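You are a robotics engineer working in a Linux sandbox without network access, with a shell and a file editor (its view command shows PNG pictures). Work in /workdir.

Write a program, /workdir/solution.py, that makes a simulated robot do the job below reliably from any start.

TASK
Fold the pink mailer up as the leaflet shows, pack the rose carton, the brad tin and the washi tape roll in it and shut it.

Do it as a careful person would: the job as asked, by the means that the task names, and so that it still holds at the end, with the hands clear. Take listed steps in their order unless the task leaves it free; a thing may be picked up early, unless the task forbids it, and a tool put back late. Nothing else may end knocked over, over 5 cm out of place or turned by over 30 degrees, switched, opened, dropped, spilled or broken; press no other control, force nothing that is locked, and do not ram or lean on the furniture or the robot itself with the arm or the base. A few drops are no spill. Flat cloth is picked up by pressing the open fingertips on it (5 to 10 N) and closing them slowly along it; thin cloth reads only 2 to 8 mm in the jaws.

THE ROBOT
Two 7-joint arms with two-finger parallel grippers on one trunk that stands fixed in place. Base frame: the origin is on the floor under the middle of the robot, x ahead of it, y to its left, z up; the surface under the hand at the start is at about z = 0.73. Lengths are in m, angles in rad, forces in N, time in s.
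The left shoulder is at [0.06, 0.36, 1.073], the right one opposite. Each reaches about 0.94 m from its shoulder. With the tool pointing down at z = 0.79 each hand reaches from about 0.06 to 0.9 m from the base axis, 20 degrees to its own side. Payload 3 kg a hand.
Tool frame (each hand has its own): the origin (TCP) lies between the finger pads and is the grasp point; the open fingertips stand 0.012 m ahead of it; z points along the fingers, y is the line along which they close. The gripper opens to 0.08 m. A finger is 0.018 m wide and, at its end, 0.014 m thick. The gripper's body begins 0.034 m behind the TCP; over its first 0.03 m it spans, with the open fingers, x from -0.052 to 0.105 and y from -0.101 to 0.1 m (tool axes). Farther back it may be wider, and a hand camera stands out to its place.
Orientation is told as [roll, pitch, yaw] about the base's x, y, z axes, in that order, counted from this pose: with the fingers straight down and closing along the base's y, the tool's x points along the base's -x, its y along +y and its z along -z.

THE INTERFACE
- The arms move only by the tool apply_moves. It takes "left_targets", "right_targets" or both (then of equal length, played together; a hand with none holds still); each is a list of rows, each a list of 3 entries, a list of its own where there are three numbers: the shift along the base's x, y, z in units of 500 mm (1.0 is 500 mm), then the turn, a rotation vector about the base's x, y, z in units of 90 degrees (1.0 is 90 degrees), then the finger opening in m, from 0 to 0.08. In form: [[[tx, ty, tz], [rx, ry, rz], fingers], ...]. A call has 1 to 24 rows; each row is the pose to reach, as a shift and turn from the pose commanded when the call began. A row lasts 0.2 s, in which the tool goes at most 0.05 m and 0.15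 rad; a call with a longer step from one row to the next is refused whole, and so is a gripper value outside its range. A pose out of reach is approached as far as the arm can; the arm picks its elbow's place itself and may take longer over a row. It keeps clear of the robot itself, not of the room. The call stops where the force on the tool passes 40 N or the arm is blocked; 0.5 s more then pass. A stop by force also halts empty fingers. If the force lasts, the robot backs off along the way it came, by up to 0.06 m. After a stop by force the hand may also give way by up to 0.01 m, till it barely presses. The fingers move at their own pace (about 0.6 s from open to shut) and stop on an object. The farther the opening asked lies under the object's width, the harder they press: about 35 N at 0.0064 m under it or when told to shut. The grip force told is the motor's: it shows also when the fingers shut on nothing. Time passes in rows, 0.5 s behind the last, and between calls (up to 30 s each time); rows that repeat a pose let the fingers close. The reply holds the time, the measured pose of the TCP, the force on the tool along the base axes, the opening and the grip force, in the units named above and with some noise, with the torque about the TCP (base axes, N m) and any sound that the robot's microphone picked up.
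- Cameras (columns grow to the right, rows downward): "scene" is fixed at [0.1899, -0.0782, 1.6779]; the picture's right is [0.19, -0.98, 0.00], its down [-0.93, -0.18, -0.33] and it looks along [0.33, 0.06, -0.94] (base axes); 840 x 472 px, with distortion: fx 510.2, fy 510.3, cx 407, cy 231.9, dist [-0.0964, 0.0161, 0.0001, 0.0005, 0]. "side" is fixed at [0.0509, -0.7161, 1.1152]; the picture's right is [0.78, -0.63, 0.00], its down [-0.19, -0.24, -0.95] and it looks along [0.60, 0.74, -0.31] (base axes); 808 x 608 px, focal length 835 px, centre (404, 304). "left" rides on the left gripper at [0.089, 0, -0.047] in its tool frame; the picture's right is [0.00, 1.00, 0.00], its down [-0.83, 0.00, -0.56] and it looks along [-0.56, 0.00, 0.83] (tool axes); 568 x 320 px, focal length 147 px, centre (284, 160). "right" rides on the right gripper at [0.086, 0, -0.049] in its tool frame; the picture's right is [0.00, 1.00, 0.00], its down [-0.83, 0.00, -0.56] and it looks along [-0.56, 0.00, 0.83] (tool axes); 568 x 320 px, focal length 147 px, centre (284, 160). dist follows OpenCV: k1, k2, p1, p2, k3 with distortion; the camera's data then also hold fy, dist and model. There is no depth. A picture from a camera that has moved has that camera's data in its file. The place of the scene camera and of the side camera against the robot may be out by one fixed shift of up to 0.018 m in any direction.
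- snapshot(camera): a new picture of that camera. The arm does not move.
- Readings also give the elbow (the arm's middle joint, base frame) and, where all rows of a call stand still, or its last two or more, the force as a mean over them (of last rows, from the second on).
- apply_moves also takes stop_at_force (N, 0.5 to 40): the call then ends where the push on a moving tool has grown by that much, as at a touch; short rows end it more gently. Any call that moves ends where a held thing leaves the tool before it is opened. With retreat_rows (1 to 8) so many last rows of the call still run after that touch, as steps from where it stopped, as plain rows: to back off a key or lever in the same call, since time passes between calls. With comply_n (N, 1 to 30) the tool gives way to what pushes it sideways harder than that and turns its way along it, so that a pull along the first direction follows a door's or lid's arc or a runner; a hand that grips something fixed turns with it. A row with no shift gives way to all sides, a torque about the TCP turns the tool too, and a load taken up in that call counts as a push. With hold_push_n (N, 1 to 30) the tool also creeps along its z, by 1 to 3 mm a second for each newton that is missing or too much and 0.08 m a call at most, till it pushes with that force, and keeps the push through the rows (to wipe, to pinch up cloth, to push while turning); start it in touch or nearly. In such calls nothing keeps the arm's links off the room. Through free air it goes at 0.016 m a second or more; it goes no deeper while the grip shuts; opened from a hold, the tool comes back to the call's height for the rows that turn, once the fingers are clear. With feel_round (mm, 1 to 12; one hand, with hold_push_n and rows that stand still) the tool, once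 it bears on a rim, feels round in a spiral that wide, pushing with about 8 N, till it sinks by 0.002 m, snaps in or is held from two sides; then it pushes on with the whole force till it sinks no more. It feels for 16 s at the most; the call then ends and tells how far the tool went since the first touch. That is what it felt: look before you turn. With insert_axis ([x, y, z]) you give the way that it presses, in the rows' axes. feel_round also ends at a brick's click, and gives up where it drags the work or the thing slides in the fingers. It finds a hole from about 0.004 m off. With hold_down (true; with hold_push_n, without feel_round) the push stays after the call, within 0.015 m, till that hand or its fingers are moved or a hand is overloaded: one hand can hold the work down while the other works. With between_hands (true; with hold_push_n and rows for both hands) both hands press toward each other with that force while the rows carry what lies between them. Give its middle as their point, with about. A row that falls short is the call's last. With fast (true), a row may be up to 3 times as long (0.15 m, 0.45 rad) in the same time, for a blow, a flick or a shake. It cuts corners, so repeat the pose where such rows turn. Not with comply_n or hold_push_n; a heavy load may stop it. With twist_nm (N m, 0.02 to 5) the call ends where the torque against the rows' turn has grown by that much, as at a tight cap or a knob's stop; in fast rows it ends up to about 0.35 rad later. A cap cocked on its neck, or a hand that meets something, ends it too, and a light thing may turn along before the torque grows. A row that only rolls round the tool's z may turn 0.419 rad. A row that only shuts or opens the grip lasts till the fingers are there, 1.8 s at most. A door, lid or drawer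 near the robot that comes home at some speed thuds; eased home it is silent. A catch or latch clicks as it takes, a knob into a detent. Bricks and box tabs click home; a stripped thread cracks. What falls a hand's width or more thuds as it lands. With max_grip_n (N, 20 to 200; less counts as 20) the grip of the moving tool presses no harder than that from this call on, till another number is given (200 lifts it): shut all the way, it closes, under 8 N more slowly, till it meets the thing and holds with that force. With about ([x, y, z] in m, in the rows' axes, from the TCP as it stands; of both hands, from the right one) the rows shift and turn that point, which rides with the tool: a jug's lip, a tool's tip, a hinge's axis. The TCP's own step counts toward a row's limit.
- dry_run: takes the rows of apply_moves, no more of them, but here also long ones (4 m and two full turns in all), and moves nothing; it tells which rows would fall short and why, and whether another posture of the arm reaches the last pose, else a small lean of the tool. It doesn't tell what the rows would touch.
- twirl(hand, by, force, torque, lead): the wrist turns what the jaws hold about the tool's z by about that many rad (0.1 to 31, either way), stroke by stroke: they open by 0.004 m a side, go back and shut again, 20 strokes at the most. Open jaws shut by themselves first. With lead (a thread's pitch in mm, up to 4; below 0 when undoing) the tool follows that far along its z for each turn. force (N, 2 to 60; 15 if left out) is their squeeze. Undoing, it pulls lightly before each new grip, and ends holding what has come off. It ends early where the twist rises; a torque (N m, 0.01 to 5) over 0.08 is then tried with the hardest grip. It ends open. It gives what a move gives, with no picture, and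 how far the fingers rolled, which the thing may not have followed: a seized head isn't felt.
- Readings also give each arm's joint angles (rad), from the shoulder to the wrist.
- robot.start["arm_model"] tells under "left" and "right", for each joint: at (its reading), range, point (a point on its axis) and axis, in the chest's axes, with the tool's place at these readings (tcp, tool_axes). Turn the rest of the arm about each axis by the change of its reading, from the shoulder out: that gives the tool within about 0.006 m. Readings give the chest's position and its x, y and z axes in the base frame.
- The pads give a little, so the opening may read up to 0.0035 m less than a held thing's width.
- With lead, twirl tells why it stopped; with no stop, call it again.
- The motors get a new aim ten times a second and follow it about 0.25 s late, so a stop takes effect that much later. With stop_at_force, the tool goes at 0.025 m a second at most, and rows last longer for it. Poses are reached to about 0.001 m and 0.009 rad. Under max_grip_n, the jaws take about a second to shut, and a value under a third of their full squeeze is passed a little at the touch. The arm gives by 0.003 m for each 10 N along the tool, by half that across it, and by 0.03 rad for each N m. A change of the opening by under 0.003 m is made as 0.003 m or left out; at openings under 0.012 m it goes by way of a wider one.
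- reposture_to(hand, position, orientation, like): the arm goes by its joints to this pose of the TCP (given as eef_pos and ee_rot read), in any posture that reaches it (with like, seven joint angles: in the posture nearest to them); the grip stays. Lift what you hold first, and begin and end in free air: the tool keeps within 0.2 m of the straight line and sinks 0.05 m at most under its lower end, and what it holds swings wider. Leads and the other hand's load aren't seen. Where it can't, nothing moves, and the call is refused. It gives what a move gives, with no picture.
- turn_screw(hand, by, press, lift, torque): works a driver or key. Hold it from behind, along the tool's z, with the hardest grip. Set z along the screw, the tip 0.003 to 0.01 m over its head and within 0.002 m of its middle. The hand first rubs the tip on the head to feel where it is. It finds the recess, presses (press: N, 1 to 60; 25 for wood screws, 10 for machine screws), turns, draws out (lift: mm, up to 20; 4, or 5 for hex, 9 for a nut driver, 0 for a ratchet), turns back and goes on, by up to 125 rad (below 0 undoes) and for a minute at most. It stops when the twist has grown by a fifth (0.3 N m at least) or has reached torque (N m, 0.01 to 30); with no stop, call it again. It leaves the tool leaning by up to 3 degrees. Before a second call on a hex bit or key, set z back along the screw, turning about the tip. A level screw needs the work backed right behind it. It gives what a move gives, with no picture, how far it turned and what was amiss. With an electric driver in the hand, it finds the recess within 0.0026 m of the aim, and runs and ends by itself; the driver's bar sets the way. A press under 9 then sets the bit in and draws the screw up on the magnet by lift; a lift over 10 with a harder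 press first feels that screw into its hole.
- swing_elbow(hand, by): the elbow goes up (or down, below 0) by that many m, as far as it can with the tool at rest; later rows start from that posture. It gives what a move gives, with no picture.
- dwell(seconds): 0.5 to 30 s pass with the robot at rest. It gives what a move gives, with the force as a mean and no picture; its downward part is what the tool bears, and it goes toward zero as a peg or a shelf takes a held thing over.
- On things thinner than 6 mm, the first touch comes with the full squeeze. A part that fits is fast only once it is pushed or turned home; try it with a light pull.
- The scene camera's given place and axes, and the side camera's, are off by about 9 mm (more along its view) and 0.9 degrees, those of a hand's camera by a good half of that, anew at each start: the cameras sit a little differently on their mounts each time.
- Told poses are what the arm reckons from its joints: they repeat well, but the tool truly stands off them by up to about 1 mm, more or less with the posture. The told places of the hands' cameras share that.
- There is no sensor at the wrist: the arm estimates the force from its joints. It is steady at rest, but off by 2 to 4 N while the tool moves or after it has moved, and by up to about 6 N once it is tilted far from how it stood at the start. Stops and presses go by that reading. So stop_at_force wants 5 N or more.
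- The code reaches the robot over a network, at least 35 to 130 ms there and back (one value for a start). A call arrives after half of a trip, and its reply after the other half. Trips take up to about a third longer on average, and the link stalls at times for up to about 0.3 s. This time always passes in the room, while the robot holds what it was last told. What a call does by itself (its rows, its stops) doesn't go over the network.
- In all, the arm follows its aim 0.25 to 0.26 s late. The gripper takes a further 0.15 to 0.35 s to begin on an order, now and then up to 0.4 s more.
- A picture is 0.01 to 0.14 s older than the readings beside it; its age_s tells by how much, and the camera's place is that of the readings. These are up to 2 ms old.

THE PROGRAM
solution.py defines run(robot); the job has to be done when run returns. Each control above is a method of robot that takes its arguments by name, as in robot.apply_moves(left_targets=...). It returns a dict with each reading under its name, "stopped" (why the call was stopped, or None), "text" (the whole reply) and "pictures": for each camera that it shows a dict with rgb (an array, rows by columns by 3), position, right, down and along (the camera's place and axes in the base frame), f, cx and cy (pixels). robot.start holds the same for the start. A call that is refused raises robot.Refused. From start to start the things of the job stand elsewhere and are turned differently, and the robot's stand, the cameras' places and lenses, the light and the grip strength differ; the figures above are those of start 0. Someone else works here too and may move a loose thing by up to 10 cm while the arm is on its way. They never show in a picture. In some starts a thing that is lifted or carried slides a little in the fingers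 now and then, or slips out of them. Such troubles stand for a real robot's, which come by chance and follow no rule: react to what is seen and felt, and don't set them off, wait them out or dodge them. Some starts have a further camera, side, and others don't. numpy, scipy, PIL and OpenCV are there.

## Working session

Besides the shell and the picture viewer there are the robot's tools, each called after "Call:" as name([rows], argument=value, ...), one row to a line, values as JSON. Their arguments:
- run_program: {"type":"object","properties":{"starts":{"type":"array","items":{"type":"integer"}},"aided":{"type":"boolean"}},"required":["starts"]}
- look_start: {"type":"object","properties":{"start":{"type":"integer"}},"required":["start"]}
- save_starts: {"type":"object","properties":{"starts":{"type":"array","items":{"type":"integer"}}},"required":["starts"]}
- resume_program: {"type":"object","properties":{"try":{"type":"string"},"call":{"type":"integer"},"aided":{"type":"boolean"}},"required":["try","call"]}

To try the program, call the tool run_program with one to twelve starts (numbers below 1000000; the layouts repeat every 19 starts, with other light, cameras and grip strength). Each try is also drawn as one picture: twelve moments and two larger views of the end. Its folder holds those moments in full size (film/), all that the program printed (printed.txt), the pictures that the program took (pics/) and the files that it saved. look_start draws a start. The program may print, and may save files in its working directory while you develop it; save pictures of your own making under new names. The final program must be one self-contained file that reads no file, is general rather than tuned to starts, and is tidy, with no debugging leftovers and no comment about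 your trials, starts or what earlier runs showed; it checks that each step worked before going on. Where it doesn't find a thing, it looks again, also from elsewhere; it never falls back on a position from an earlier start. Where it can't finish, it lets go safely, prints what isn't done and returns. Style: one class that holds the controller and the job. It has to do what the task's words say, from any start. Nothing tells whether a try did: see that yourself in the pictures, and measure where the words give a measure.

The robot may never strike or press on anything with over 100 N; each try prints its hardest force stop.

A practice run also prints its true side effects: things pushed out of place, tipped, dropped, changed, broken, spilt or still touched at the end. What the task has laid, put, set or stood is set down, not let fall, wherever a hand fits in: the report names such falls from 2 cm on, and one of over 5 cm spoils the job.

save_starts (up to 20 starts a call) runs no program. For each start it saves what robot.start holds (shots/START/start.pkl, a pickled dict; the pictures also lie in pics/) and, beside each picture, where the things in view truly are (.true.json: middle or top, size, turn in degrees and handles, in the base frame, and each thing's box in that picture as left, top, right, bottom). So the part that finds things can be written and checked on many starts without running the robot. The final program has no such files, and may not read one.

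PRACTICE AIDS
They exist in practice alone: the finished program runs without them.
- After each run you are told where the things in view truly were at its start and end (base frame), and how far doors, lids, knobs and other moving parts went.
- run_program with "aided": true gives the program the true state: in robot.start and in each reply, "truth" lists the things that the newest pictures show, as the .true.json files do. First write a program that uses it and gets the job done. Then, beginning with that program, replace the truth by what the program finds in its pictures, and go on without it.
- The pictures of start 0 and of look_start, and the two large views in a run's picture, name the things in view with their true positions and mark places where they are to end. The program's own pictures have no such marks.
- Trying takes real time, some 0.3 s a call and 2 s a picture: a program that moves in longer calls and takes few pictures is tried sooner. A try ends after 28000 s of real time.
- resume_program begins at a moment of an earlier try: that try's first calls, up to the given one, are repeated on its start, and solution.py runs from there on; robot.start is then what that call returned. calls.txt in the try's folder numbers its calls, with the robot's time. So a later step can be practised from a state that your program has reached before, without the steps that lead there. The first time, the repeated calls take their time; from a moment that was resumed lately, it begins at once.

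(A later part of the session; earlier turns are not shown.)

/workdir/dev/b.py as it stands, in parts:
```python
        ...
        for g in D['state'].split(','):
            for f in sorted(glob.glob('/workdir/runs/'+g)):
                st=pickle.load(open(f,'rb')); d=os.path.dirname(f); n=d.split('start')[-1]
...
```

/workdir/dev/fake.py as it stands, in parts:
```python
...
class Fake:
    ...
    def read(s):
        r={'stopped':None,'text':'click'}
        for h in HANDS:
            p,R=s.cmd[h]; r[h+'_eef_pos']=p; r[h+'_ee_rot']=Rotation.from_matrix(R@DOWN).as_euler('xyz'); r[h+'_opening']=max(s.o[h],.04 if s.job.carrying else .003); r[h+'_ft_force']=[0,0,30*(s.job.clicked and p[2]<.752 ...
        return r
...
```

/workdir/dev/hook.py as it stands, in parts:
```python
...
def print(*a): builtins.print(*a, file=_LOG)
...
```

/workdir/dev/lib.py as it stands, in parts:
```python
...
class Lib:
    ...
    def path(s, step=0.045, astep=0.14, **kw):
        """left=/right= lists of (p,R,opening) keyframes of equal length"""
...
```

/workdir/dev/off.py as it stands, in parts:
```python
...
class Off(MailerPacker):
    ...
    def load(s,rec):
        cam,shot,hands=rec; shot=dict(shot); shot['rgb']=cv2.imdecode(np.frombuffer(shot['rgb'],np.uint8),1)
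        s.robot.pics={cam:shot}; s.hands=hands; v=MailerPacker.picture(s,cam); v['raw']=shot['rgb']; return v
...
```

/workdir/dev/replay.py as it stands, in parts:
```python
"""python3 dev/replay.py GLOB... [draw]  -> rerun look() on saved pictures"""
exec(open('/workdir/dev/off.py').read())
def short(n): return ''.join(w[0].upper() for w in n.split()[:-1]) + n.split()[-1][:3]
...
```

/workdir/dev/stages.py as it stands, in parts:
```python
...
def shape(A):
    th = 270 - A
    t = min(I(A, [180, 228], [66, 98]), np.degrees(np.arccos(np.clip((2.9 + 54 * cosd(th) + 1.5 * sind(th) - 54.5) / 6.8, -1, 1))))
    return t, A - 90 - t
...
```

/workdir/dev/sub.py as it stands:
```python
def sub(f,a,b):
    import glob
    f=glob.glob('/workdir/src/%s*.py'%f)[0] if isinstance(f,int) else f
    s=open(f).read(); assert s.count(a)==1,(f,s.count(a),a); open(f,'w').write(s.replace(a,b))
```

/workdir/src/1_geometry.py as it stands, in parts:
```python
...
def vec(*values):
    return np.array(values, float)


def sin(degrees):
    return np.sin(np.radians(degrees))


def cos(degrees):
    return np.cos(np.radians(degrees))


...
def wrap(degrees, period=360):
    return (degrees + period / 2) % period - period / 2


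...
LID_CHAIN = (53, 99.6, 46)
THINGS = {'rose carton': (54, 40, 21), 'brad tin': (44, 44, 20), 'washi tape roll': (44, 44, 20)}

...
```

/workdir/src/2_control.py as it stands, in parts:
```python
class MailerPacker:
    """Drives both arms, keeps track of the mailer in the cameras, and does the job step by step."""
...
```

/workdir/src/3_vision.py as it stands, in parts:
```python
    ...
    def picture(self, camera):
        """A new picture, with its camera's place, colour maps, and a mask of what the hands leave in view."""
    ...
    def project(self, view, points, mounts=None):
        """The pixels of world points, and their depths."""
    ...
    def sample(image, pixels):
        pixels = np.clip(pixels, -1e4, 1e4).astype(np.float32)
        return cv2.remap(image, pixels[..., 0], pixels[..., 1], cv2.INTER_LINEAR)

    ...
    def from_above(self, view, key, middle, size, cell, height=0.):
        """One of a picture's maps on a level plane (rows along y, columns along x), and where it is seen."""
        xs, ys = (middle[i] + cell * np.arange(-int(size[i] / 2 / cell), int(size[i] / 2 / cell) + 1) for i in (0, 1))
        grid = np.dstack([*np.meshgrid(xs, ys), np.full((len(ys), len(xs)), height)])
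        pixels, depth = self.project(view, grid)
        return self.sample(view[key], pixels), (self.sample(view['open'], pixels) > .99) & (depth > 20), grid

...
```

```bash
cd /workdir; python3 - <<'E'
import pickle,glob,numpy as np
for f in sorted(glob.glob('runs/065_start6/look_0[5-9]*.pkl'))+sorted(glob.glob('runs/065_start17/look_05*.pkl')):
    d=pickle.load(open(f,'rb')); print(f[5:],d['caller'],d['loose'],[round(d['before'][1][k]) for k in('lid','tuck','back')],[round(d['after'][1][k]) for k in('lid','tuck','back')],(d['after'][0]-d['truth']['box']).round(1))
E
python3 dev/replay.py '065_start6/look_0586*' '065_start17/look_0595*' draw
```

```text
065_start6/look_0518.pkl fold_flaps ('lid', 'tuck', 'left wing', 'right wing') [-35, 38, 91] [-38, 32, 91] [ 0.4  0.8 -0.4]
065_start6/look_0525.pkl shut_lid () [-38, 32, 91] [-38, 38, 91] [-0.1 -0.  -0.5]
065_start6/look_0586.pkl shut_lid ('lid',) [90, 89, 91] [83, 89, 92] [0.1 2.5 0.2]
065_start6/look_0593.pkl shut_lid () [83, 89, 92] [83, 89, 92] [0.3 0.  0.3]
065_start6/look_0654.pkl shut_lid ('lid',) [90, 89, 92] [83, 89, 92] [-0.3  1.  -0. ]
065_start6/look_0661.pkl shut_lid () [83, 89, 92] [83, 89, 92] [-0.3 -1.2  0. ]
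065_start6/look_0723.pkl shut_lid ('lid',) [90, 89, 92] [83, 89, 92] [-0.3  0.5  0.1]
065_start6/look_0730.pkl shut_lid () [83, 89, 92] [83, 89, 92] [-0.2 -0.8 -0. ]
065_start6/look_0792.pkl shut_lid ('lid',) [90, 89, 92] [83, 89, 92] [-0.3  0.  -0. ]
065_start6/look_0799.pkl shut_lid () [83, 89, 92] [83, 89, 92] [-0.1 -1.2  0.1]
065_start6/look_0862.pkl shut_lid ('lid',) [90, 89, 92] [83, 89, 92] [0.1 1.6 0.2]
065_start6/look_0869.pkl shut_lid () [83, 89, 92] [83, 89, 92] [ 0.3 -1.   0.5]
065_start6/look_0930.pkl shut_lid ('lid',) [90, 89, 92] [83, 89, 92] [-0.2  1.  -0.8]
065_start17/look_0527.pkl fold_flaps ('lid', 'tuck', 'left wing', 'right wing') [-35, 38, 89] [-35, 33, 91] [0.3 1.2 0.1]
065_start17/look_0534.pkl shut_lid () [-35, 33, 91] [-37, 40, 90] [ 0.8  1.4 -0. ]
065_start17/look_0595.pkl shut_lid ('lid',) [90, 89, 90] [85, 89, 90] [-0.8  1.7 -0. ]
065 0595 shut_lid      q 0.80  [-0.7  1.2 -0. ] Ltop 95-7 Linn 84+5 RFear 89-4 RBear 89-5
065 0586 shut_lid      q 0.73  [0.2 1.9 0.2] Ltop 95-6 Linn 84+4 RFear 89-5
n 2 rms [0.54, 1.61, 0.14] mean [-0.28, 1.58, 0.07]
```

View /workdir/v/a.png

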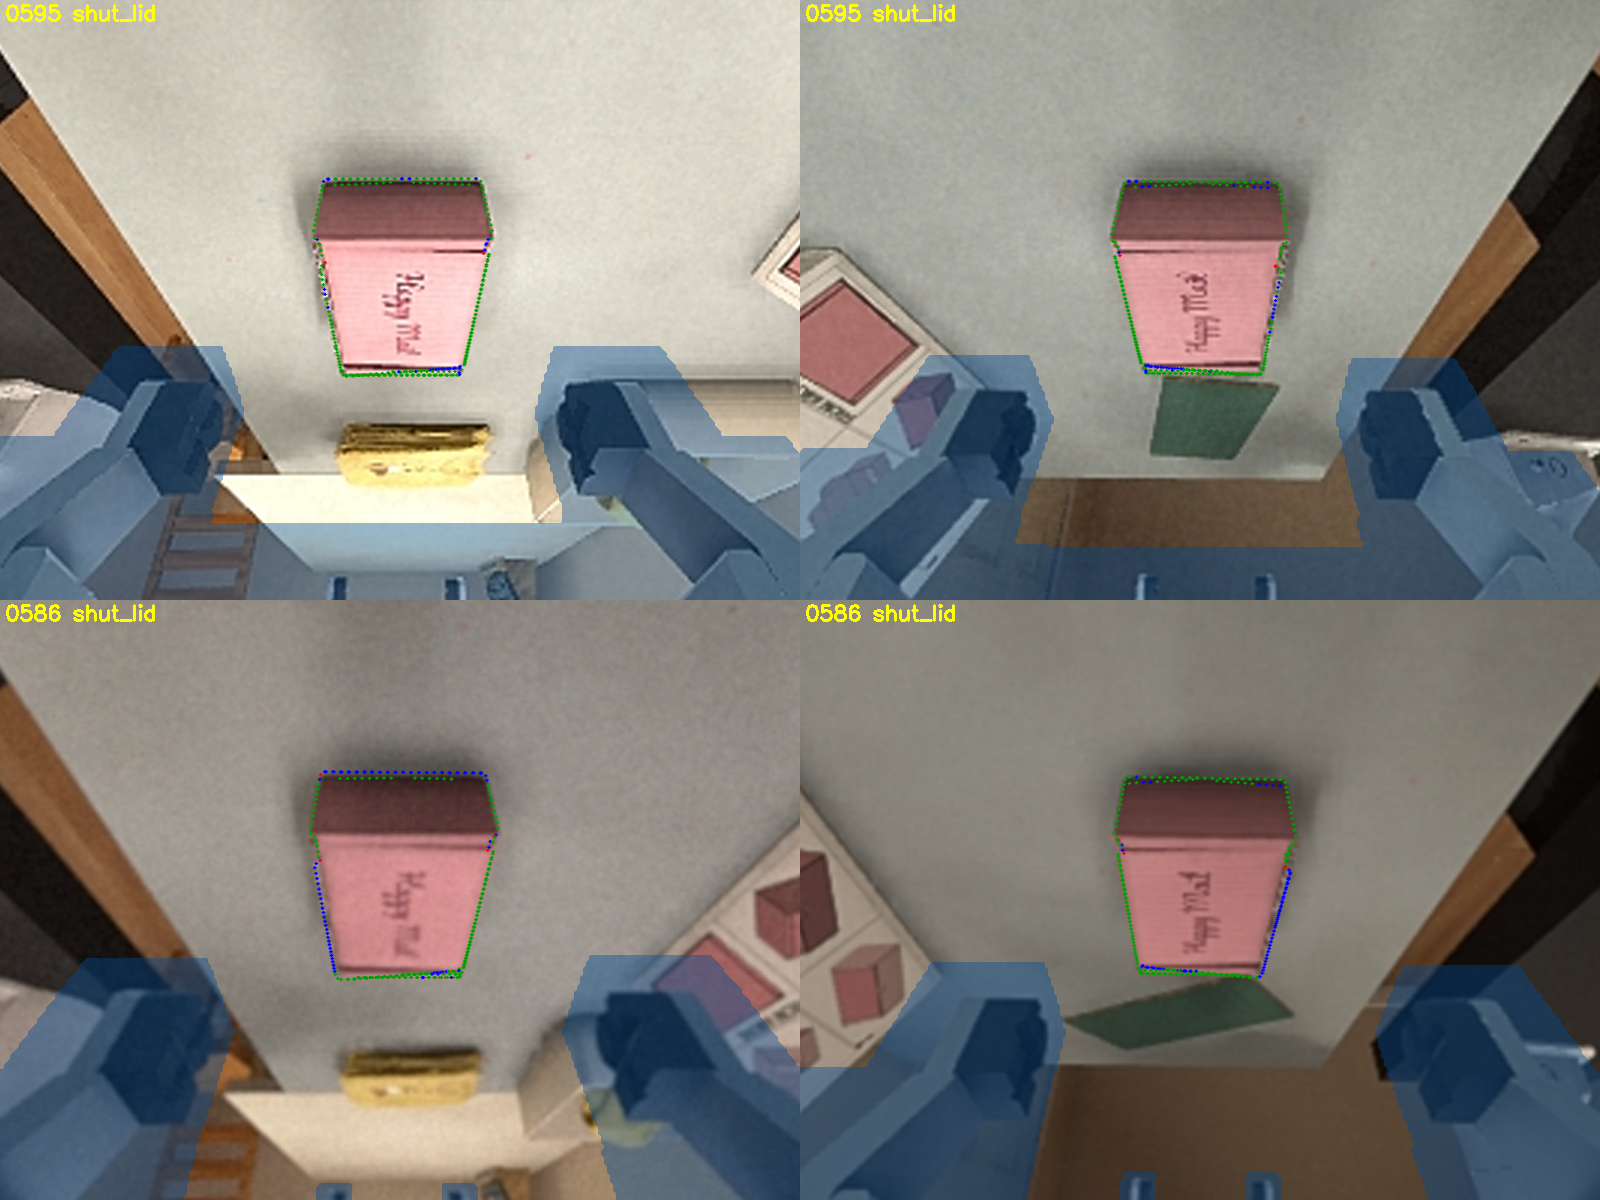

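```bash
cd /workdir; ls runs/*/spot_*.pkl | wc -l; cat > dev/sp.py <<'E'
"""python3 dev/sp.py GLOB.. -> rectified views of saved spot calls in v/a.png"""
exec(open('/workdir/dev/off.py').read())
files=sorted(f for a in sys.argv[1:] for f in glob.glob('/workdir/runs/'+a)); ims=[]
for f in files:
    d=pickle.load(open(f,'rb')); j=Off(); j.mounts=d['mounts']; v=j.load(d['shots'][0])
    size=min(d['size'],330); cell=size/300
    rgb,seen,grid=j.from_above(v,'raw',d['middle'],(size,size),cell,d['floor']+20.5)
    im=np.clip(rgb,0,255).astype(np.uint8)[...,::-1].copy(); im[~seen]=im[~seen]//2
    im=cv2.resize(im,(300,300))
    cv2.putText(im,f[14:17]+f.split('start')[1][:2]+' '+f[-8:-4],(3,12),0,.45,(0,255,255),1); ims.append(im)
while len(ims)%6: ims.append(ims[0]*0)
cv2.imwrite('/workdir/v/a.png',np.vstack([np.hstack(ims[i:i+6]) for i in range(0,len(ims),6)]))
E
python3 dev/sp.py '062_start3/spot*' '065_start6/spot*' '065_start16/spot*'
```

```text
38
```

View /workdir/v/a.png

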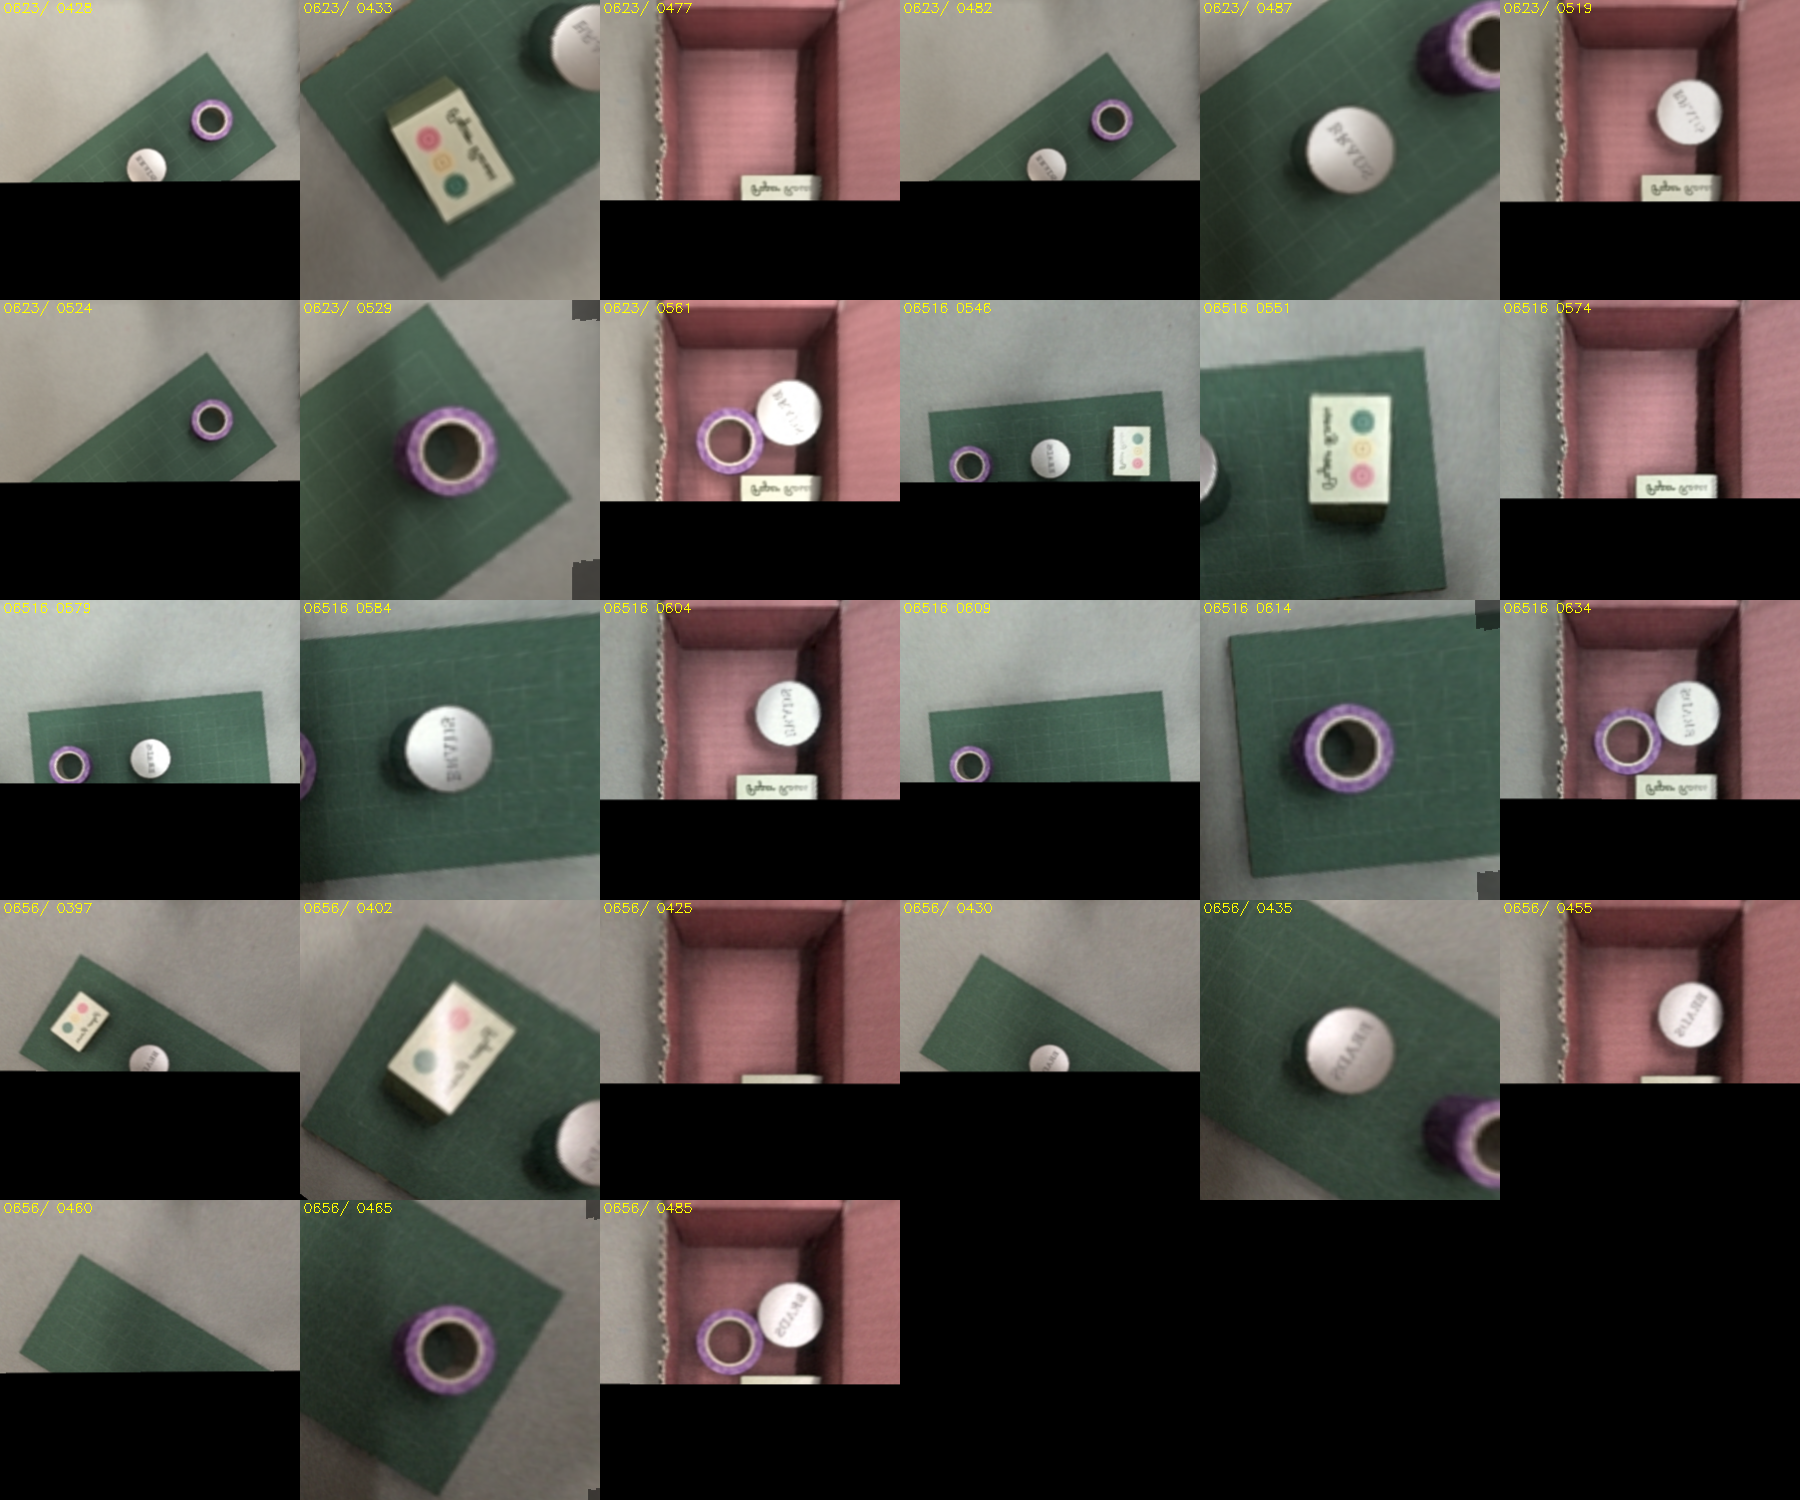

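```bash
cd /workdir; awk '/roll the right wall in/{f=1} f' runs/065_start8/log.txt | sed -n '5,11p' | cut -c1-250; grep -h -B1 -A1 "came down" runs/065_start17/log.txt | cut -c1-200; grep -h "feel_table" runs/065_start*/log.txt | cut -c1-100 | awk '{print $2,$4,$(NF-5),$(NF-4),$(NF-3),$(NF-2),$(NF-1),$NF}' | head -50 | tr '\n' ';' | cut -c1-2500
```

```text
  #328 t=502 square_walls 0.1s q=0.75  [ 494. -144.  -90.]  moved [-1.5  2.4  1.5] err [ 1.9 -0.9  0.4] | fro 80 bac 74 | RFear 89+6 Rout 88+4 Rtop 74-7
   peek square_walls:1014 #339 [-1.9  0.9 -0.4] 0 fro 92.8 LFear 87.8 LBear 87.6 Lout 36.4 RFear 89.4 RBear 89.4 Rout 88.3 Rtop 75.1 Rinn 14.6 [-2.  0. 14.] [2. 1. 1.] l z62.1 o40.9 g4 r z52.3 o57.4 g0
   #340 force [16.  2.] [roll_side_in:1062 square_walls:1015]
   #341 STOP stopped in row 5 (left hand): the force on the tool passed its limit at 40 N (the readings are from after the stop); the commanded pose is now the mea [roll_side_in:1064]
roll the right wall in: stopped in row 5 (left hand): the force on the tool passed its limit at 40 N (the readings are from after the stop); the commanded pose is now the measured one
   peek trouble #344 [-1.9  1.9 -0.4] 0 fro 90.8 LFear 93.5 LBear 90.5 Lout 36.4 RFear 89.4 RBear 89.4 Rout 88.9 Rtop 78.7 Rinn 17.8 [0. 0. 2.] [3. 2. 0.] l z64.1 o39.4 g0 r z52.0 o51.3 g2
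  #354 t=531 recover 0.4s q=0.88  [ 494. -143.  -90.]  moved [-1.9  1.9 -0.4] err [ 0.7  0.5 -0.1] | LFear 87 LBear 83 Lwin -2 Lout 36 Ltop 1 Linn 1 RBear 84 Rwin 0 Rout 50 Rtop 44 Rinn 9 | RBear 84+12 Rtop 44-20 Rinn 9+23
   #53 feel_table:734 l z17.2 o30.3 g2 [-2  4 18] r z16.7 o79.8 g0 [-2 -3 20]
raise the front wall: a fingertip came down on something
   peek trouble #56 [-0.7 -0.8 -0.2] 0  [-2.  4. 18.] [-2. -3. 20.] l z17.2 o30.3 g2 r z16.7 o79.8 g0
feel_table:734 z12.4 z12.4 o0.0 g26 [-3 1 4];feel_table:734 z12.5 z12.3 o0.0 g26 [-2 -2 3];feel_table:734 z12.8 z16.9 o79.7 g0 [-1 -3 20];feel_table:734 z17.2 z12.5 o0.0 g25 [-1 0 5];feel_table:734 z12.1 z12.4 o0.0 g23 [-1 0 6];feel_table:734 z12.7 z17.1 o79.6 g0 [-2 -2 18];feel_table:734 z17.0 z12.5 o0.0 g23 [0 2 4];feel_table:734 z11.8 z12.3 o0.0 g16 [-1 -1 2];feel_table:734 z12.0 z12.2 o0.0 g16 [-2 0 1];feel_table:734 z12.4 z16.7 o80.0 g0 [-2 -5 17];feel_table:734 z16.7 o0.0 g12 [ 0 -2 0];feel_table:734 z12.3 z12.3 o0.0 g24 [-1 0 4];feel_table:734 z11.6 z12.4 o0.0 g25 [-2 0 9];feel_table:734 z12.1 z16.8 o79.4 g0 [-3 -4 17];feel_table:734 z12.3 z17.2 o79.4 g0 [-2 -2 17];feel_table:734 z16.1 z12.3 o0.0 g16 [1 0 4];feel_table:734 z12.4 z12.3 o0.0 g18 [-1 -2 6];feel_table:734 z17.2 z16.7 o79.8 g0 [-2 -3 20];feel_table:734 z12.8 z17.2 o79.8 g0 [-3 -3 16];feel_table:734 z17.0 z12.3 o0.0 g19 [-2 -1 6];feel_table:734 z12.5 z12.1 o0.0 g26 [-1 0 2];feel_table:734 z12.8 z16.9 o79.9 g0 [-4 -1 17];feel_table:734 z17.4 o0.0 g28 [ 1 -1 2];feel_table:734 z17.4 z12.4 o0.0 g29 [-1 -1 5];feel_table:734 z12.4 z12.5 o0.0 g26 [0 0 4];feel_table:734 z12.4 z12.4 o0.0 g23 [1 0 4];feel_table:734 z12.8 z17.0 o79.9 g0 [-1 -4 20];feel_table:734 z16.8 z12.5 o0.0 g26 [2 0 2];feel_table:734 z12.2 z12.5 o0.0 g21 [-2 -1 5];feel_table:734 z12.2 o0.0 g23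 [ 1 -3 6];feel_table:734 z12.5 z17.0 o79.5 g0 [-1 -2 22];feel_table:734 z16.9 z12.4 o0.0 g21 [0 1 3];feel_table:734 z12.9 o0.0 g24 [ 0 -1 4];feel_table:734 z12.7 z12.3 o0.0 g23 [-2 1 7];feel_table:734 z13.2 z17.1 o79.9 g0 [-2 -2 20];feel_table:734 z17.6 o0.0 g24 [ 0 -2 8];feel_table:734 z12.6 z12.1 o0.0 g17 [-1 -1 1];feel_table:734 z12.9 z16.9 o80.0 g0 [-4 -3 18];feel_table:734 z17.3 z12.4 o0.0 g15 [-1 1 2];
```

```bash
cd /workdir; cp -r src src_v3; cat dev/sub.py; cat > src/4_things.py <<'E'
    # ------------------------------------------------------------------ finding the three things

    def thing_scores(self, view, middle, size, height):
        """For each thing and heading, a map of how well its top fits the picture on a level plane."""
        cell, half = 1.5, 25
        rgb, seen, grid = self.from_above(view, 'rgb', middle, (size, size), cell, height)
        colour = np.log(rgb + 8)
        warm, cool = colour[..., 0] - colour[..., 1], colour[..., 2] - colour[..., 1]
        slopes = [cv2.Sobel(cv2.GaussianBlur(colour, (0, 0), .7), -1, *order) / 8 for order in ((1, 0), (0, 1))]
        inside = cv2.erode(seen.astype(np.uint8), np.ones((5, 5)))
        x, y = np.meshgrid(*[cell * np.arange(-half, half + 1)] * 2)
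        radius, bearing = np.hypot(x, y), np.degrees(np.arctan2(y, x))

        def edges(heading):
            across, along = (np.linalg.norm(slopes[0] * cos(angle) + slopes[1] * sin(angle), axis=2)
                             for angle in (heading, heading + 90))
            return inside * across / (across + along + .05)

        def mean_under(image, shape):
            return cv2.filter2D(image.astype(np.float32), -1, (shape / shape.sum()).astype(np.float32),
                                borderType=cv2.BORDER_CONSTANT)

        def all_of(parts):
            return np.exp(np.mean(np.log(np.clip(parts, .02, None)), 0))

        def line(distance):
            return np.exp(-.5 * distance ** 2)

        ring = all_of([mean_under(edges(heading), line(radius - 22) * (np.abs(wrap(bearing - heading)) < 15))
                       for heading in range(0, 360, 30)])
        purple = seen & (cool > .12) & (cool > .7 * warm) & (warm > -.05)
        pale = seen & (np.abs(warm) < .17) & (cool < .12) & (cool > -.3)
        yield 'washi tape roll', 0, ring * mean_under(purple, line(radius - 19.5)), grid
        yield 'brad tin', 0, ring * mean_under(pale, radius < 19), grid
        for yaw in range(0, 180, 5):
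            along, across = x * cos(yaw) + y * sin(yaw), y * cos(yaw) - x * sin(yaw)
            ends, sides = edges(yaw), edges(yaw + 90)
            outline = [mean_under(image, line(out - way * reach) * (np.abs(beside - part * length) < .9 * length))
                       for image, out, reach, beside, length in ((ends, along, 27, across, 10), (sides, across, 20, along, 13))
                       for way in (-1, 1) for part in (-1, 1)]
            border = (np.abs(along) < 24) & (np.abs(across) < 17) & ((np.abs(along) > 20) | (np.abs(across) > 13))
            yield 'rose carton', yaw, all_of(outline) * mean_under(pale, border), grid

    def spot_things(self, view, middle, size, floor):
        """The places and headings of those things that a picture shows standing at about this height."""
        best = {}
        for name, yaw, score, grid in self.thing_scores(view, middle, size, floor + THINGS[name][2] if False else floor + 20.5):
            if score.max() > best.get(name, (.0,))[0]:
                near = np.linalg.norm(grid - grid[np.unravel_index(score.argmax(), score.shape)], axis=2) < 4
                peak = np.clip(score - .85 * score.max(), 0, None) * near
                best[name] = score.max(), vec(*np.tensordot(peak, grid[..., :2], 2) / peak.sum(), yaw)
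        return best

E
cat > dev/sp2.py <<'E'
exec(open('/workdir/dev/off.py').read())
files=sorted(f for a in sys.argv[1:] for f in glob.glob('/workdir/runs/'+a))
for f in files:
    d=pickle.load(open(f,'rb')); j=Off(); j.mounts=d['mounts']; v=j.load(d['shots'][0]); t0=time.time()
    b=j.spot_things(v,d['middle'],min(d['size'],400),d['floor']); T=d['truth']['things']; out=[]
    for n,(s,p) in b.items():
        e=p[:2]-T[n][:2] if n in T else vec(99,99)
        out.append('%s %s %.2f'%(n.split()[-1],'OK %s'%e if np.abs(e).max()<6 else 'false',s)+(' yaw %.0f'%wrap(p[2]-T[n][2],180) if 'carton' in n and np.abs(e).max()<6 else ''))
    print(f[14:17]+f.split('start')[1][:2],f[-8:-4],d['size'],'%.1fs'%(time.time()-t0),' | '.join(out))
E
python3 dev/sp2.py '06*/spot*'
```

```text
def sub(f,a,b):
    import glob
    f=glob.glob('/workdir/src/%s*.py'%f)[0] if isinstance(f,int) else f
    s=open(f).read(); assert s.count(a)==1,(f,s.count(a),a); open(f,'w').write(s.replace(a,b))
0623/ 0428 480 2.0s roll OK [-0.9  0.1] 0.77 | tin false 0.62 | carton false 0.28
0623/ 0433 150 0.3s tin false 0.44 | carton OK [1.5 2.7] 0.86 yaw 0
0623/ 0477 200 0.4s tin false 0.20 | carton false 0.18
0623/ 0482 480 1.9s roll OK [-0.6 -0.1] 0.77 | tin false 0.62 | carton false 0.28
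0623/ 0487 150 0.3s roll false 0.15 | tin OK [ 0.4 -0. ] 0.81 | carton false 0.36
0623/ 0519 200 0.4s tin OK [-0.  -0.7] 0.80 | carton false 0.37
0623/ 0524 480 2.0s roll OK [-0.7 -0. ] 0.77 | tin false 0.62 | carton false 0.29
0623/ 0529 150 0.3s roll OK [0.9 0.7] 0.75 | tin false 0.59 | carton false 0.24
0623/ 0561 200 0.4s roll OK [-1.2 -0.8] 0.66 | tin OK [ 0.1 -0.8] 0.78 | carton false 0.37
06516 0546 480 2.0s roll OK [-1.8 -4.2] 0.32 | tin OK [-1.4 -1.4] 0.81 | carton OK [-2.  -0.1] 0.88 yaw 0
06516 0551 150 0.3s tin false 0.45 | carton OK [-2.1 -0.3] 0.88 yaw 0
06516 0574 200 0.5s tin false 0.20 | carton false 0.19
06516 0579 480 2.1s roll OK [-2.1 -2.9] 0.39 | tin OK [-1.5 -1.1] 0.81 | carton false 0.30
06516 0584 150 0.4s roll false 0.04 | tin OK [-0.6 -0.8] 0.80 | carton false 0.34
06516 0604 200 0.5s tin OK [-1.   0.3] 0.80 | carton false 0.41
06516 0609 480 2.1s roll OK [-1.3 -4.1] 0.31 | tin false 0.21 | carton false 0.28
06516 0614 150 0.3s roll OK [-0.3 -0.7] 0.76 | tin false 0.50 | carton false 0.22
06516 0634 200 0.4s roll OK [-1.1  0. ] 0.66 | tin OK [-0.5  0.2] 0.80 | carton false 0.41
06517 0406 480 2.0s tin false 0.46 | carton OK [ 0.7 -0.3] 0.83 yaw -2
06517 0411 150 0.4s tin false 0.44 | carton OK [3. 1.] 0.84 yaw -2
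06517 0434 200 0.5s tin false 0.19 | carton false 0.18
06517 0439 480 2.1s tin OK [ 0.2 -3.4] 0.43 | carton false 0.26
06517 0444 150 0.4s roll false 0.06 | tin OK [1.  0.1] 0.80 | carton false 0.35
06517 0464 200 0.5s tin OK [ 1.2 -0.5] 0.79 | carton false 0.35
06517 0469 480 2.1s tin false 0.23 | carton false 0.26
06517 0474 150 0.4s roll OK [1.7 0.8] 0.77 | tin false 0.57 | carton false 0.24
06517 0494 200 0.5s roll OK [ 0.9 -1. ] 0.65 | tin OK [ 1.6 -0.6] 0.77 | carton false 0.36
0656/ 0397 480 2.1s tin false 0.47 | carton OK [ 0.8 -0.5] 0.84 yaw 2
0656/ 0402 150 0.3s tin false 0.47 | carton OK [ 0.9 -0.7] 0.85 yaw 2
0656/ 0425 200 0.5s tin false 0.19 | carton false 0.20
0656/ 0430 480 2.0s tin false 0.22 | carton false 0.21
0656/ 0435 150 0.3s roll false 0.13 | tin OK [0.1 0.1] 0.81 | carton false 0.40
0656/ 0455 200 0.4s tin OK [ 0.7 -0.4] 0.80 | carton false 0.37
0656/ 0460 480 2.0s tin false 0.20 | carton false 0.20
0656/ 0465 150 0.3s roll OK [0.  0.1] 0.76 | tin false 0.56 | carton false 0.24
0656/ 0485 200 0.5s roll OK [ 0.8 -0.5] 0.65 | tin OK [ 1.1 -0.4] 0.79 | carton false 0.37
```

```bash
cd /workdir; python3 - <<'E'
import sys; sys.path.insert(0,'dev')
from sub import sub
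sub(4,"""        yield 'brad tin', 0, ring * mean_under(pale, radius < 19), grid
""","""        yield 'brad tin', 0, ring * mean_under(pale, np.abs(radius - 18) < 1.5), grid
""")
sub(4,"floor + THINGS[name][2] if False else floor + 20.5","floor + 20.5")
E
python3 dev/sp2.py '06*/spot*' | grep -o "tin false [0-9.]*\|tin OK[^|]*" | awk '{print $2,$NF}' | sort | tr '\n' ' '; cat > dev/sp3.py <<'E'
exec(open('/workdir/dev/off.py').read())
for n in range(19):
    st=pickle.load(open('/workdir/shots/%d/start.pkl'%n,'rb')); j=Off(st); j.robot.pics=st['pictures']; v=MailerPacker.picture(j,'left')
    tr=json.load(open(glob.glob('/workdir/shots/%d/pics/*scene.true.json'%n)[0])); tr=tr['things'] if isinstance(tr,dict) else tr
    T={x['name']:vec(*x['centre'][:2])*1000 for x in tr if x['name'] in THINGS}
    b=j.spot_things(v,T['brad tin'],400,6); out=[]
    for k,(s,p) in b.items():
        e=p[:2]-T[k]; px=j.project(v,vec(*T[k],26))[0]
        out.append('%s %s %.2f'%(k.split()[-1],'OK' if np.abs(e).max()<16 else 'false',s)+' (%d,%d)'%tuple(px))
    print(n,' | '.join(out))
E
python3 dev/sp3.py
```

```text
OK 0.43 OK 0.77 OK 0.78 OK 0.79 OK 0.79 OK 0.80 OK 0.80 OK 0.80 OK 0.80 OK 0.80 OK 0.80 OK 0.81 OK 0.81 OK 0.81 OK 0.81 false 0.16 false 0.17 false 0.17 false 0.17 false 0.20 false 0.21 false 0.22 false 0.23 false 0.33 false 0.33 false 0.34 false 0.34 false 0.38 false 0.39 false 0.39 false 0.46 false 0.47 false 0.47 false 0.48 false 0.48 false 0.48 0 roll OK 0.61 (227,143) | tin OK 0.80 (259,134) | carton OK 0.83 (294,125)
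1 roll OK 0.61 (264,174) | tin OK 0.79 (287,151) | carton OK 0.84 (316,123)
2 roll OK 0.74 (228,79) | tin OK 0.79 (229,124) | carton OK 0.79 (229,156)
3 roll OK 0.62 (258,125) | tin OK 0.80 (278,95) | carton OK 0.86 (303,57)
4 roll OK 0.74 (302,130) | tin OK 0.80 (258,121) | carton OK 0.83 (211,111)
5 roll OK 0.07 (223,-8) | tin OK 0.80 (235,71) | carton OK 0.83 (243,123)
6 roll OK 0.62 (291,146) | tin OK 0.79 (270,113) | carton OK 0.81 (241,70)
7 roll OK 0.59 (217,162) | tin OK 0.81 (240,136) | carton OK 0.84 (269,104)
8 roll OK 0.67 (262,132) | tin OK 0.81 (262,80) | carton false 0.45 (261,0)
9 roll OK 0.74 (315,123) | tin OK 0.79 (276,123) | carton OK 0.83 (237,123)
10 roll OK 0.75 (238,108) | tin OK 0.82 (278,110) | carton OK 0.84 (317,112)
11 tin false 0.50 (251,-20) | carton OK 0.87 (206,37)
12 roll OK 0.74 (230,24) | tin OK 0.81 (231,83) | carton OK 0.80 (232,124)
13 roll OK 0.70 (250,105) | tin OK 0.79 (290,113) | carton OK 0.80 (328,121)
14 roll OK 0.13 (262,115) | tin OK 0.81 (217,91) | carton OK 0.84 (163,61)
15 roll OK 0.75 (322,129) | tin OK 0.80 (283,150) | carton OK 0.80 (251,167)
16 roll OK 0.75 (255,102) | tin OK 0.78 (255,137) | carton OK 0.79 (255,164)
17 roll OK 0.61 (283,140) | tin OK 0.79 (246,135) | carton OK 0.80 (208,129)
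18 roll OK 0.69 (229,133) | tin OK 0.79 (239,100) | carton OK 0.84 (251,55)
```

```bash
cd /workdir; cat > dev/sp4.py <<'E'
exec(open('/workdir/dev/off.py').read())
ims=[]
for n in range(19):
    st=pickle.load(open('/workdir/shots/%d/start.pkl'%n,'rb')); j=Off(st); j.robot.pics=st['pictures']; v=MailerPacker.picture(j,'left')
    tr=json.load(open(glob.glob('/workdir/shots/%d/pics/*scene.true.json'%n)[0])); tr=tr['things'] if isinstance(tr,dict) else tr
    T={x['name']:vec(*x['centre'][:2])*1000 for x in tr if x['name'] in THINGS}
    rgb,seen,g=j.from_above(v,'rgb',T['washi tape roll'],(90,90),.6,26); ims.append(cv2.resize(np.clip(rgb,0,255).astype(np.uint8)[...,::-1],(150,150)))
    b=j.spot_things(v,T['brad tin'],400,6); o=[]
    for k,r in (('washi tape roll',19),('brad tin',18)):
        if k in b:
            a=np.arange(0,360,10); P=np.c_[b[k][1][0]+r*cos(a),b[k][1][1]+r*sin(a),26+0*a]; px=j.project(v,P)[0][None]
            o+=[np.percentile(j.sample(v[key],px),[10,50,90]).round(2).tolist() for key in('warm','cool')]
    print(n,*o)
ims.append(ims[0]*0)
cv2.imwrite('/workdir/v/a.png',np.vstack([np.hstack(ims[:10]),np.hstack(ims[10:])]))
E
python3 dev/sp4.py | sed 's/0\.\([0-9][0-9]\)[0-9]*/.\1/g'
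```

```text
0 [.13, .17, 0.2] [.12, .17, 0.2] [0.0, .01, .02] [-.02, -.01, -0.0]
1 [.13, .16, 0.2] [.11, .14, .19] [-0.0, .02, .03] [-.05, -.03, -0.0]
2 [.16, .19, .21] [.16, 0.2, .22] [-.01, -.01, -0.0] [-.01, -.01, -0.0]
3 [.13, .16, 0.2] [.12, .16, 0.2] [0.0, .02, .03] [-.04, -.02, -.02]
4 [.16, .19, .22] [.15, .19, .22] [-0.0, -0.0, 0.0] [-.02, -0.0, -0.0]
5 [0.0, .28, .34] [0.0, .22, .28] [.02, .03, .09] [-.05, -.03, -.02]
6 [.18, .19, .23] [.13, .15, 0.2] [.01, .03, .04] [-.02, -.01, 0.0]
7 [0.1, .16, .19] [.09, .17, 0.2] [-0.0, 0.0, .01] [-.01, -0.0, -0.0]
8 [.18, .19, .22] [.14, .16, .18] [-0.0, 0.0, .06] [-.07, -.03, -0.0]
9 [.18, 0.2, .24] [.16, .18, .23] [-0.0, -0.0, .01] [-.03, -.01, -0.0]
10 [.18, .21, .24] [.18, .22, .26] [0.0, .02, .03] [-.01, -.01, -0.0]
11 [-0.1, .01, .03] [-.25, -0.1, -.09]
12 [.24, .27, 0.3] [.21, .26, .29] [-0.0, .03, .06] [-.03, -.01, -0.0]
13 [.15, .18, .19] [.13, .18, 0.2] [-.01, .01, .02] [-.04, -.02, -.01]
14 [0.2, .26, .31] [.03, .14, .21] [0.0, .05, .09] [-.08, -.07, -.02]
15 [.19, .22, .24] [.18, .22, .24] [.01, .03, .05] [-.02, -.01, -.01]
16 [.11, .13, .17] [.16, .19, .23] [-.02, -.01, -.01] [-.01, -.01, -.01]
17 [0.1, .14, .19] [.11, .15, .19] [-0.0, -0.0, -0.0] [-.01, -0.0, -0.0]
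18 [.14, .18, 0.2] [.13, .16, .18] [.01, .01, .02] [-.01, -.01, -0.0]
```

View /workdir/v/a.png

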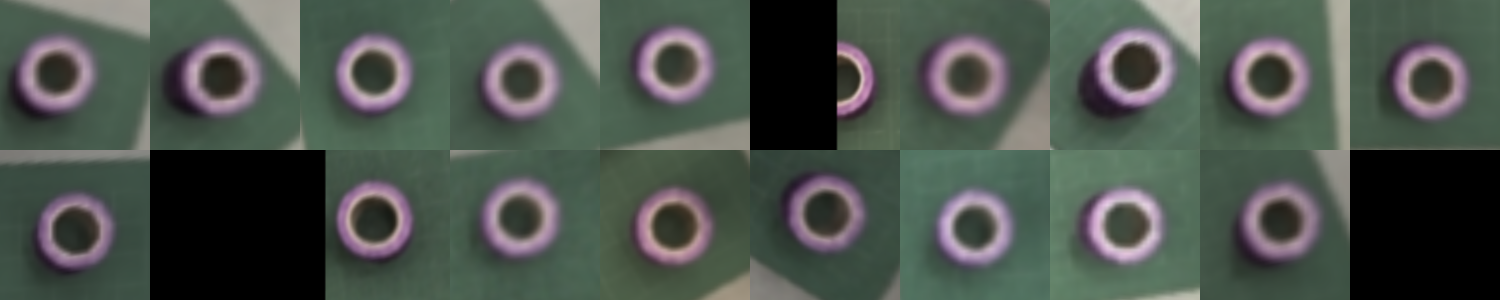

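```bash
cd /workdir; python3 - <<'E'
import sys; sys.path.insert(0,'dev')
from sub import sub
sub(4,"""        purple = seen & (cool > .12) & (cool > .7 * warm) & (warm > -.05)
        pale = seen & (np.abs(warm) < .17) & (cool < .12) & (cool > -.3)
""","""        purple = seen & (warm + cool > .2) & (np.minimum(warm, cool) > .02)
        pale = seen & (warm + cool < .2) & (np.abs(warm) < .17) & (cool > -.3)
""")
E
python3 dev/sp3.py | sed 's/([-0-9,]*)//g' | tr '\n' ';'; echo; python3 dev/sp2.py '06*/spot*' > /tmp/o; for t in roll tin carton; do grep -o "$t false [0-9.]*\|$t OK[^|]*" /tmp/o | sed 's/ yaw.*//' | awk '{print $2,$NF}' | sort | tr '\n' ' '; echo; done
```

```text
0 roll OK 0.74  | tin OK 0.80  | carton OK 0.83 ;1 roll OK 0.75  | tin OK 0.79  | carton OK 0.84 ;2 roll OK 0.77  | tin OK 0.79  | carton OK 0.79 ;3 roll OK 0.73  | tin OK 0.80  | carton OK 0.86 ;4 roll OK 0.75  | tin OK 0.80  | carton OK 0.83 ;5 roll OK 0.07  | tin OK 0.80  | carton OK 0.83 ;6 roll OK 0.73  | tin OK 0.79  | carton OK 0.81 ;7 roll OK 0.70  | tin OK 0.81  | carton OK 0.84 ;8 roll OK 0.75  | tin OK 0.81  | carton false 0.45 ;9 roll OK 0.75  | tin OK 0.79  | carton OK 0.83 ;10 roll OK 0.75  | tin OK 0.82  | carton OK 0.84 ;11 roll false 0.03  | tin false 0.50  | carton OK 0.87 ;12 roll OK 0.77  | tin OK 0.81  | carton OK 0.80 ;13 roll OK 0.75  | tin OK 0.79  | carton OK 0.80 ;14 roll OK 0.74  | tin OK 0.81  | carton OK 0.84 ;15 roll OK 0.75  | tin OK 0.80  | carton OK 0.80 ;16 roll OK 0.74  | tin OK 0.78  | carton OK 0.79 ;17 roll OK 0.70  | tin OK 0.79  | carton OK 0.80 ;18 roll OK 0.74  | tin OK 0.79  | carton OK 0.84 ;
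OK 0.30 OK 0.30 OK 0.39 OK 0.66 OK 0.67 OK 0.67 OK 0.67 OK 0.76 OK 0.76 OK 0.77 OK 0.77 OK 0.77 OK 0.78 OK 0.78 false 0.02 false 0.02 false 0.03 false 0.04 false 0.04 false 0.06 false 0.06 false 0.07 false 0.13 false 0.15 false 0.15 false 0.17 false 0.18 false 0.19 false 0.35 false 0.40 
OK 0.43 OK 0.77 OK 0.78 OK 0.79 OK 0.79 OK 0.80 OK 0.80 OK 0.80 OK 0.80 OK 0.80 OK 0.80 OK 0.81 OK 0.81 OK 0.81 OK 0.81 false 0.16 false 0.17 false 0.17 false 0.17 false 0.20 false 0.21 false 0.22 false 0.23 false 0.31 false 0.32 false 0.34 false 0.35 false 0.37 false 0.38 false 0.38 false 0.46 false 0.47 false 0.47 false 0.48 false 0.48 false 0.48 
OK 0.83 OK 0.84 OK 0.84 OK 0.85 OK 0.86 OK 0.88 OK 0.88 false 0.18 false 0.18 false 0.19 false 0.20 false 0.20 false 0.21 false 0.21 false 0.22 false 0.23 false 0.24 false 0.26 false 0.26 false 0.28 false 0.28 false 0.28 false 0.29 false 0.30 false 0.34 false 0.35 false 0.35 false 0.36 false 0.36 false 0.37 false 0.37 false 0.37 false 0.37 false 0.40 false 0.40 false 0.41 
```

```bash
cd /workdir; grep -h "left the tool" runs/06[2-5]*/log.txt | sed 's/.*(\(left\|right\) hand).*\[/\1 [/' | sed 's/:[0-9]*//g' | sort | uniq -c; grep -h "^[a-z].*: " runs/06[25]*/log.txt | grep -v "^found" | cut -c1-90 | sed 's/row [0-9]*//; s/at [0-9]* N.*//' | sort | uniq -c | sort -rn | head -30
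```

```text
      1 left [roll_side_in seat]
      3 left [roll_side_in]
      1 right [flatten_wing]
      2 right [roll_side_in release_front move_holder]
      2 right [roll_side_in seat press_down]
      5 right [roll_side_in seat]
     24 right [roll_side_in]
     31 roll the right wall in: the tab did not click home
     18 roll the right wall in: stopped in  (right hand): the force on the tool passed its l
     10 turn the blank: it found no way there; nothing moved
      9 roll the left wall in: the tab did not click home
      5 raise the back wall: the end of the lid did not come up
      5 raise the back wall: stopped in  (left hand): the force on the tool passed its limit 
      5 fold the flaps: the jaws did not close on the card
      3 roll the right wall in: stopped in  (left hand): the force on the tool passed its lim
      3 roll the left wall in: an arm fell short of its aim
      2 roll the right wall in: the jaws did not close on the card
      2 roll the right wall in: stopped in  (left hand): the force on the tool passed its li
      2 raise the front wall: stopped in  (right hand): the force on the tool passed its limi
      1 turn the blank: stopped in  (left hand): the force on the tool passed its limit at 40
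      1 turn the blank: stopped in  (left hand): the force on the tool passed its limit at 4
      1 turn the blank: an arm fell short of its aim
      1 roll the right wall in: stopped in  (right hand): the force on the tool passed its li
      1 raise the right wall: an arm fell short of its aim
      1 raise the front wall: a fingertip came down on something
      1 raise the back wall: the finger did not meet the edge of the card
      1 raise the back wall: stopped in  (left hand): the force on the tool passed its limit
```

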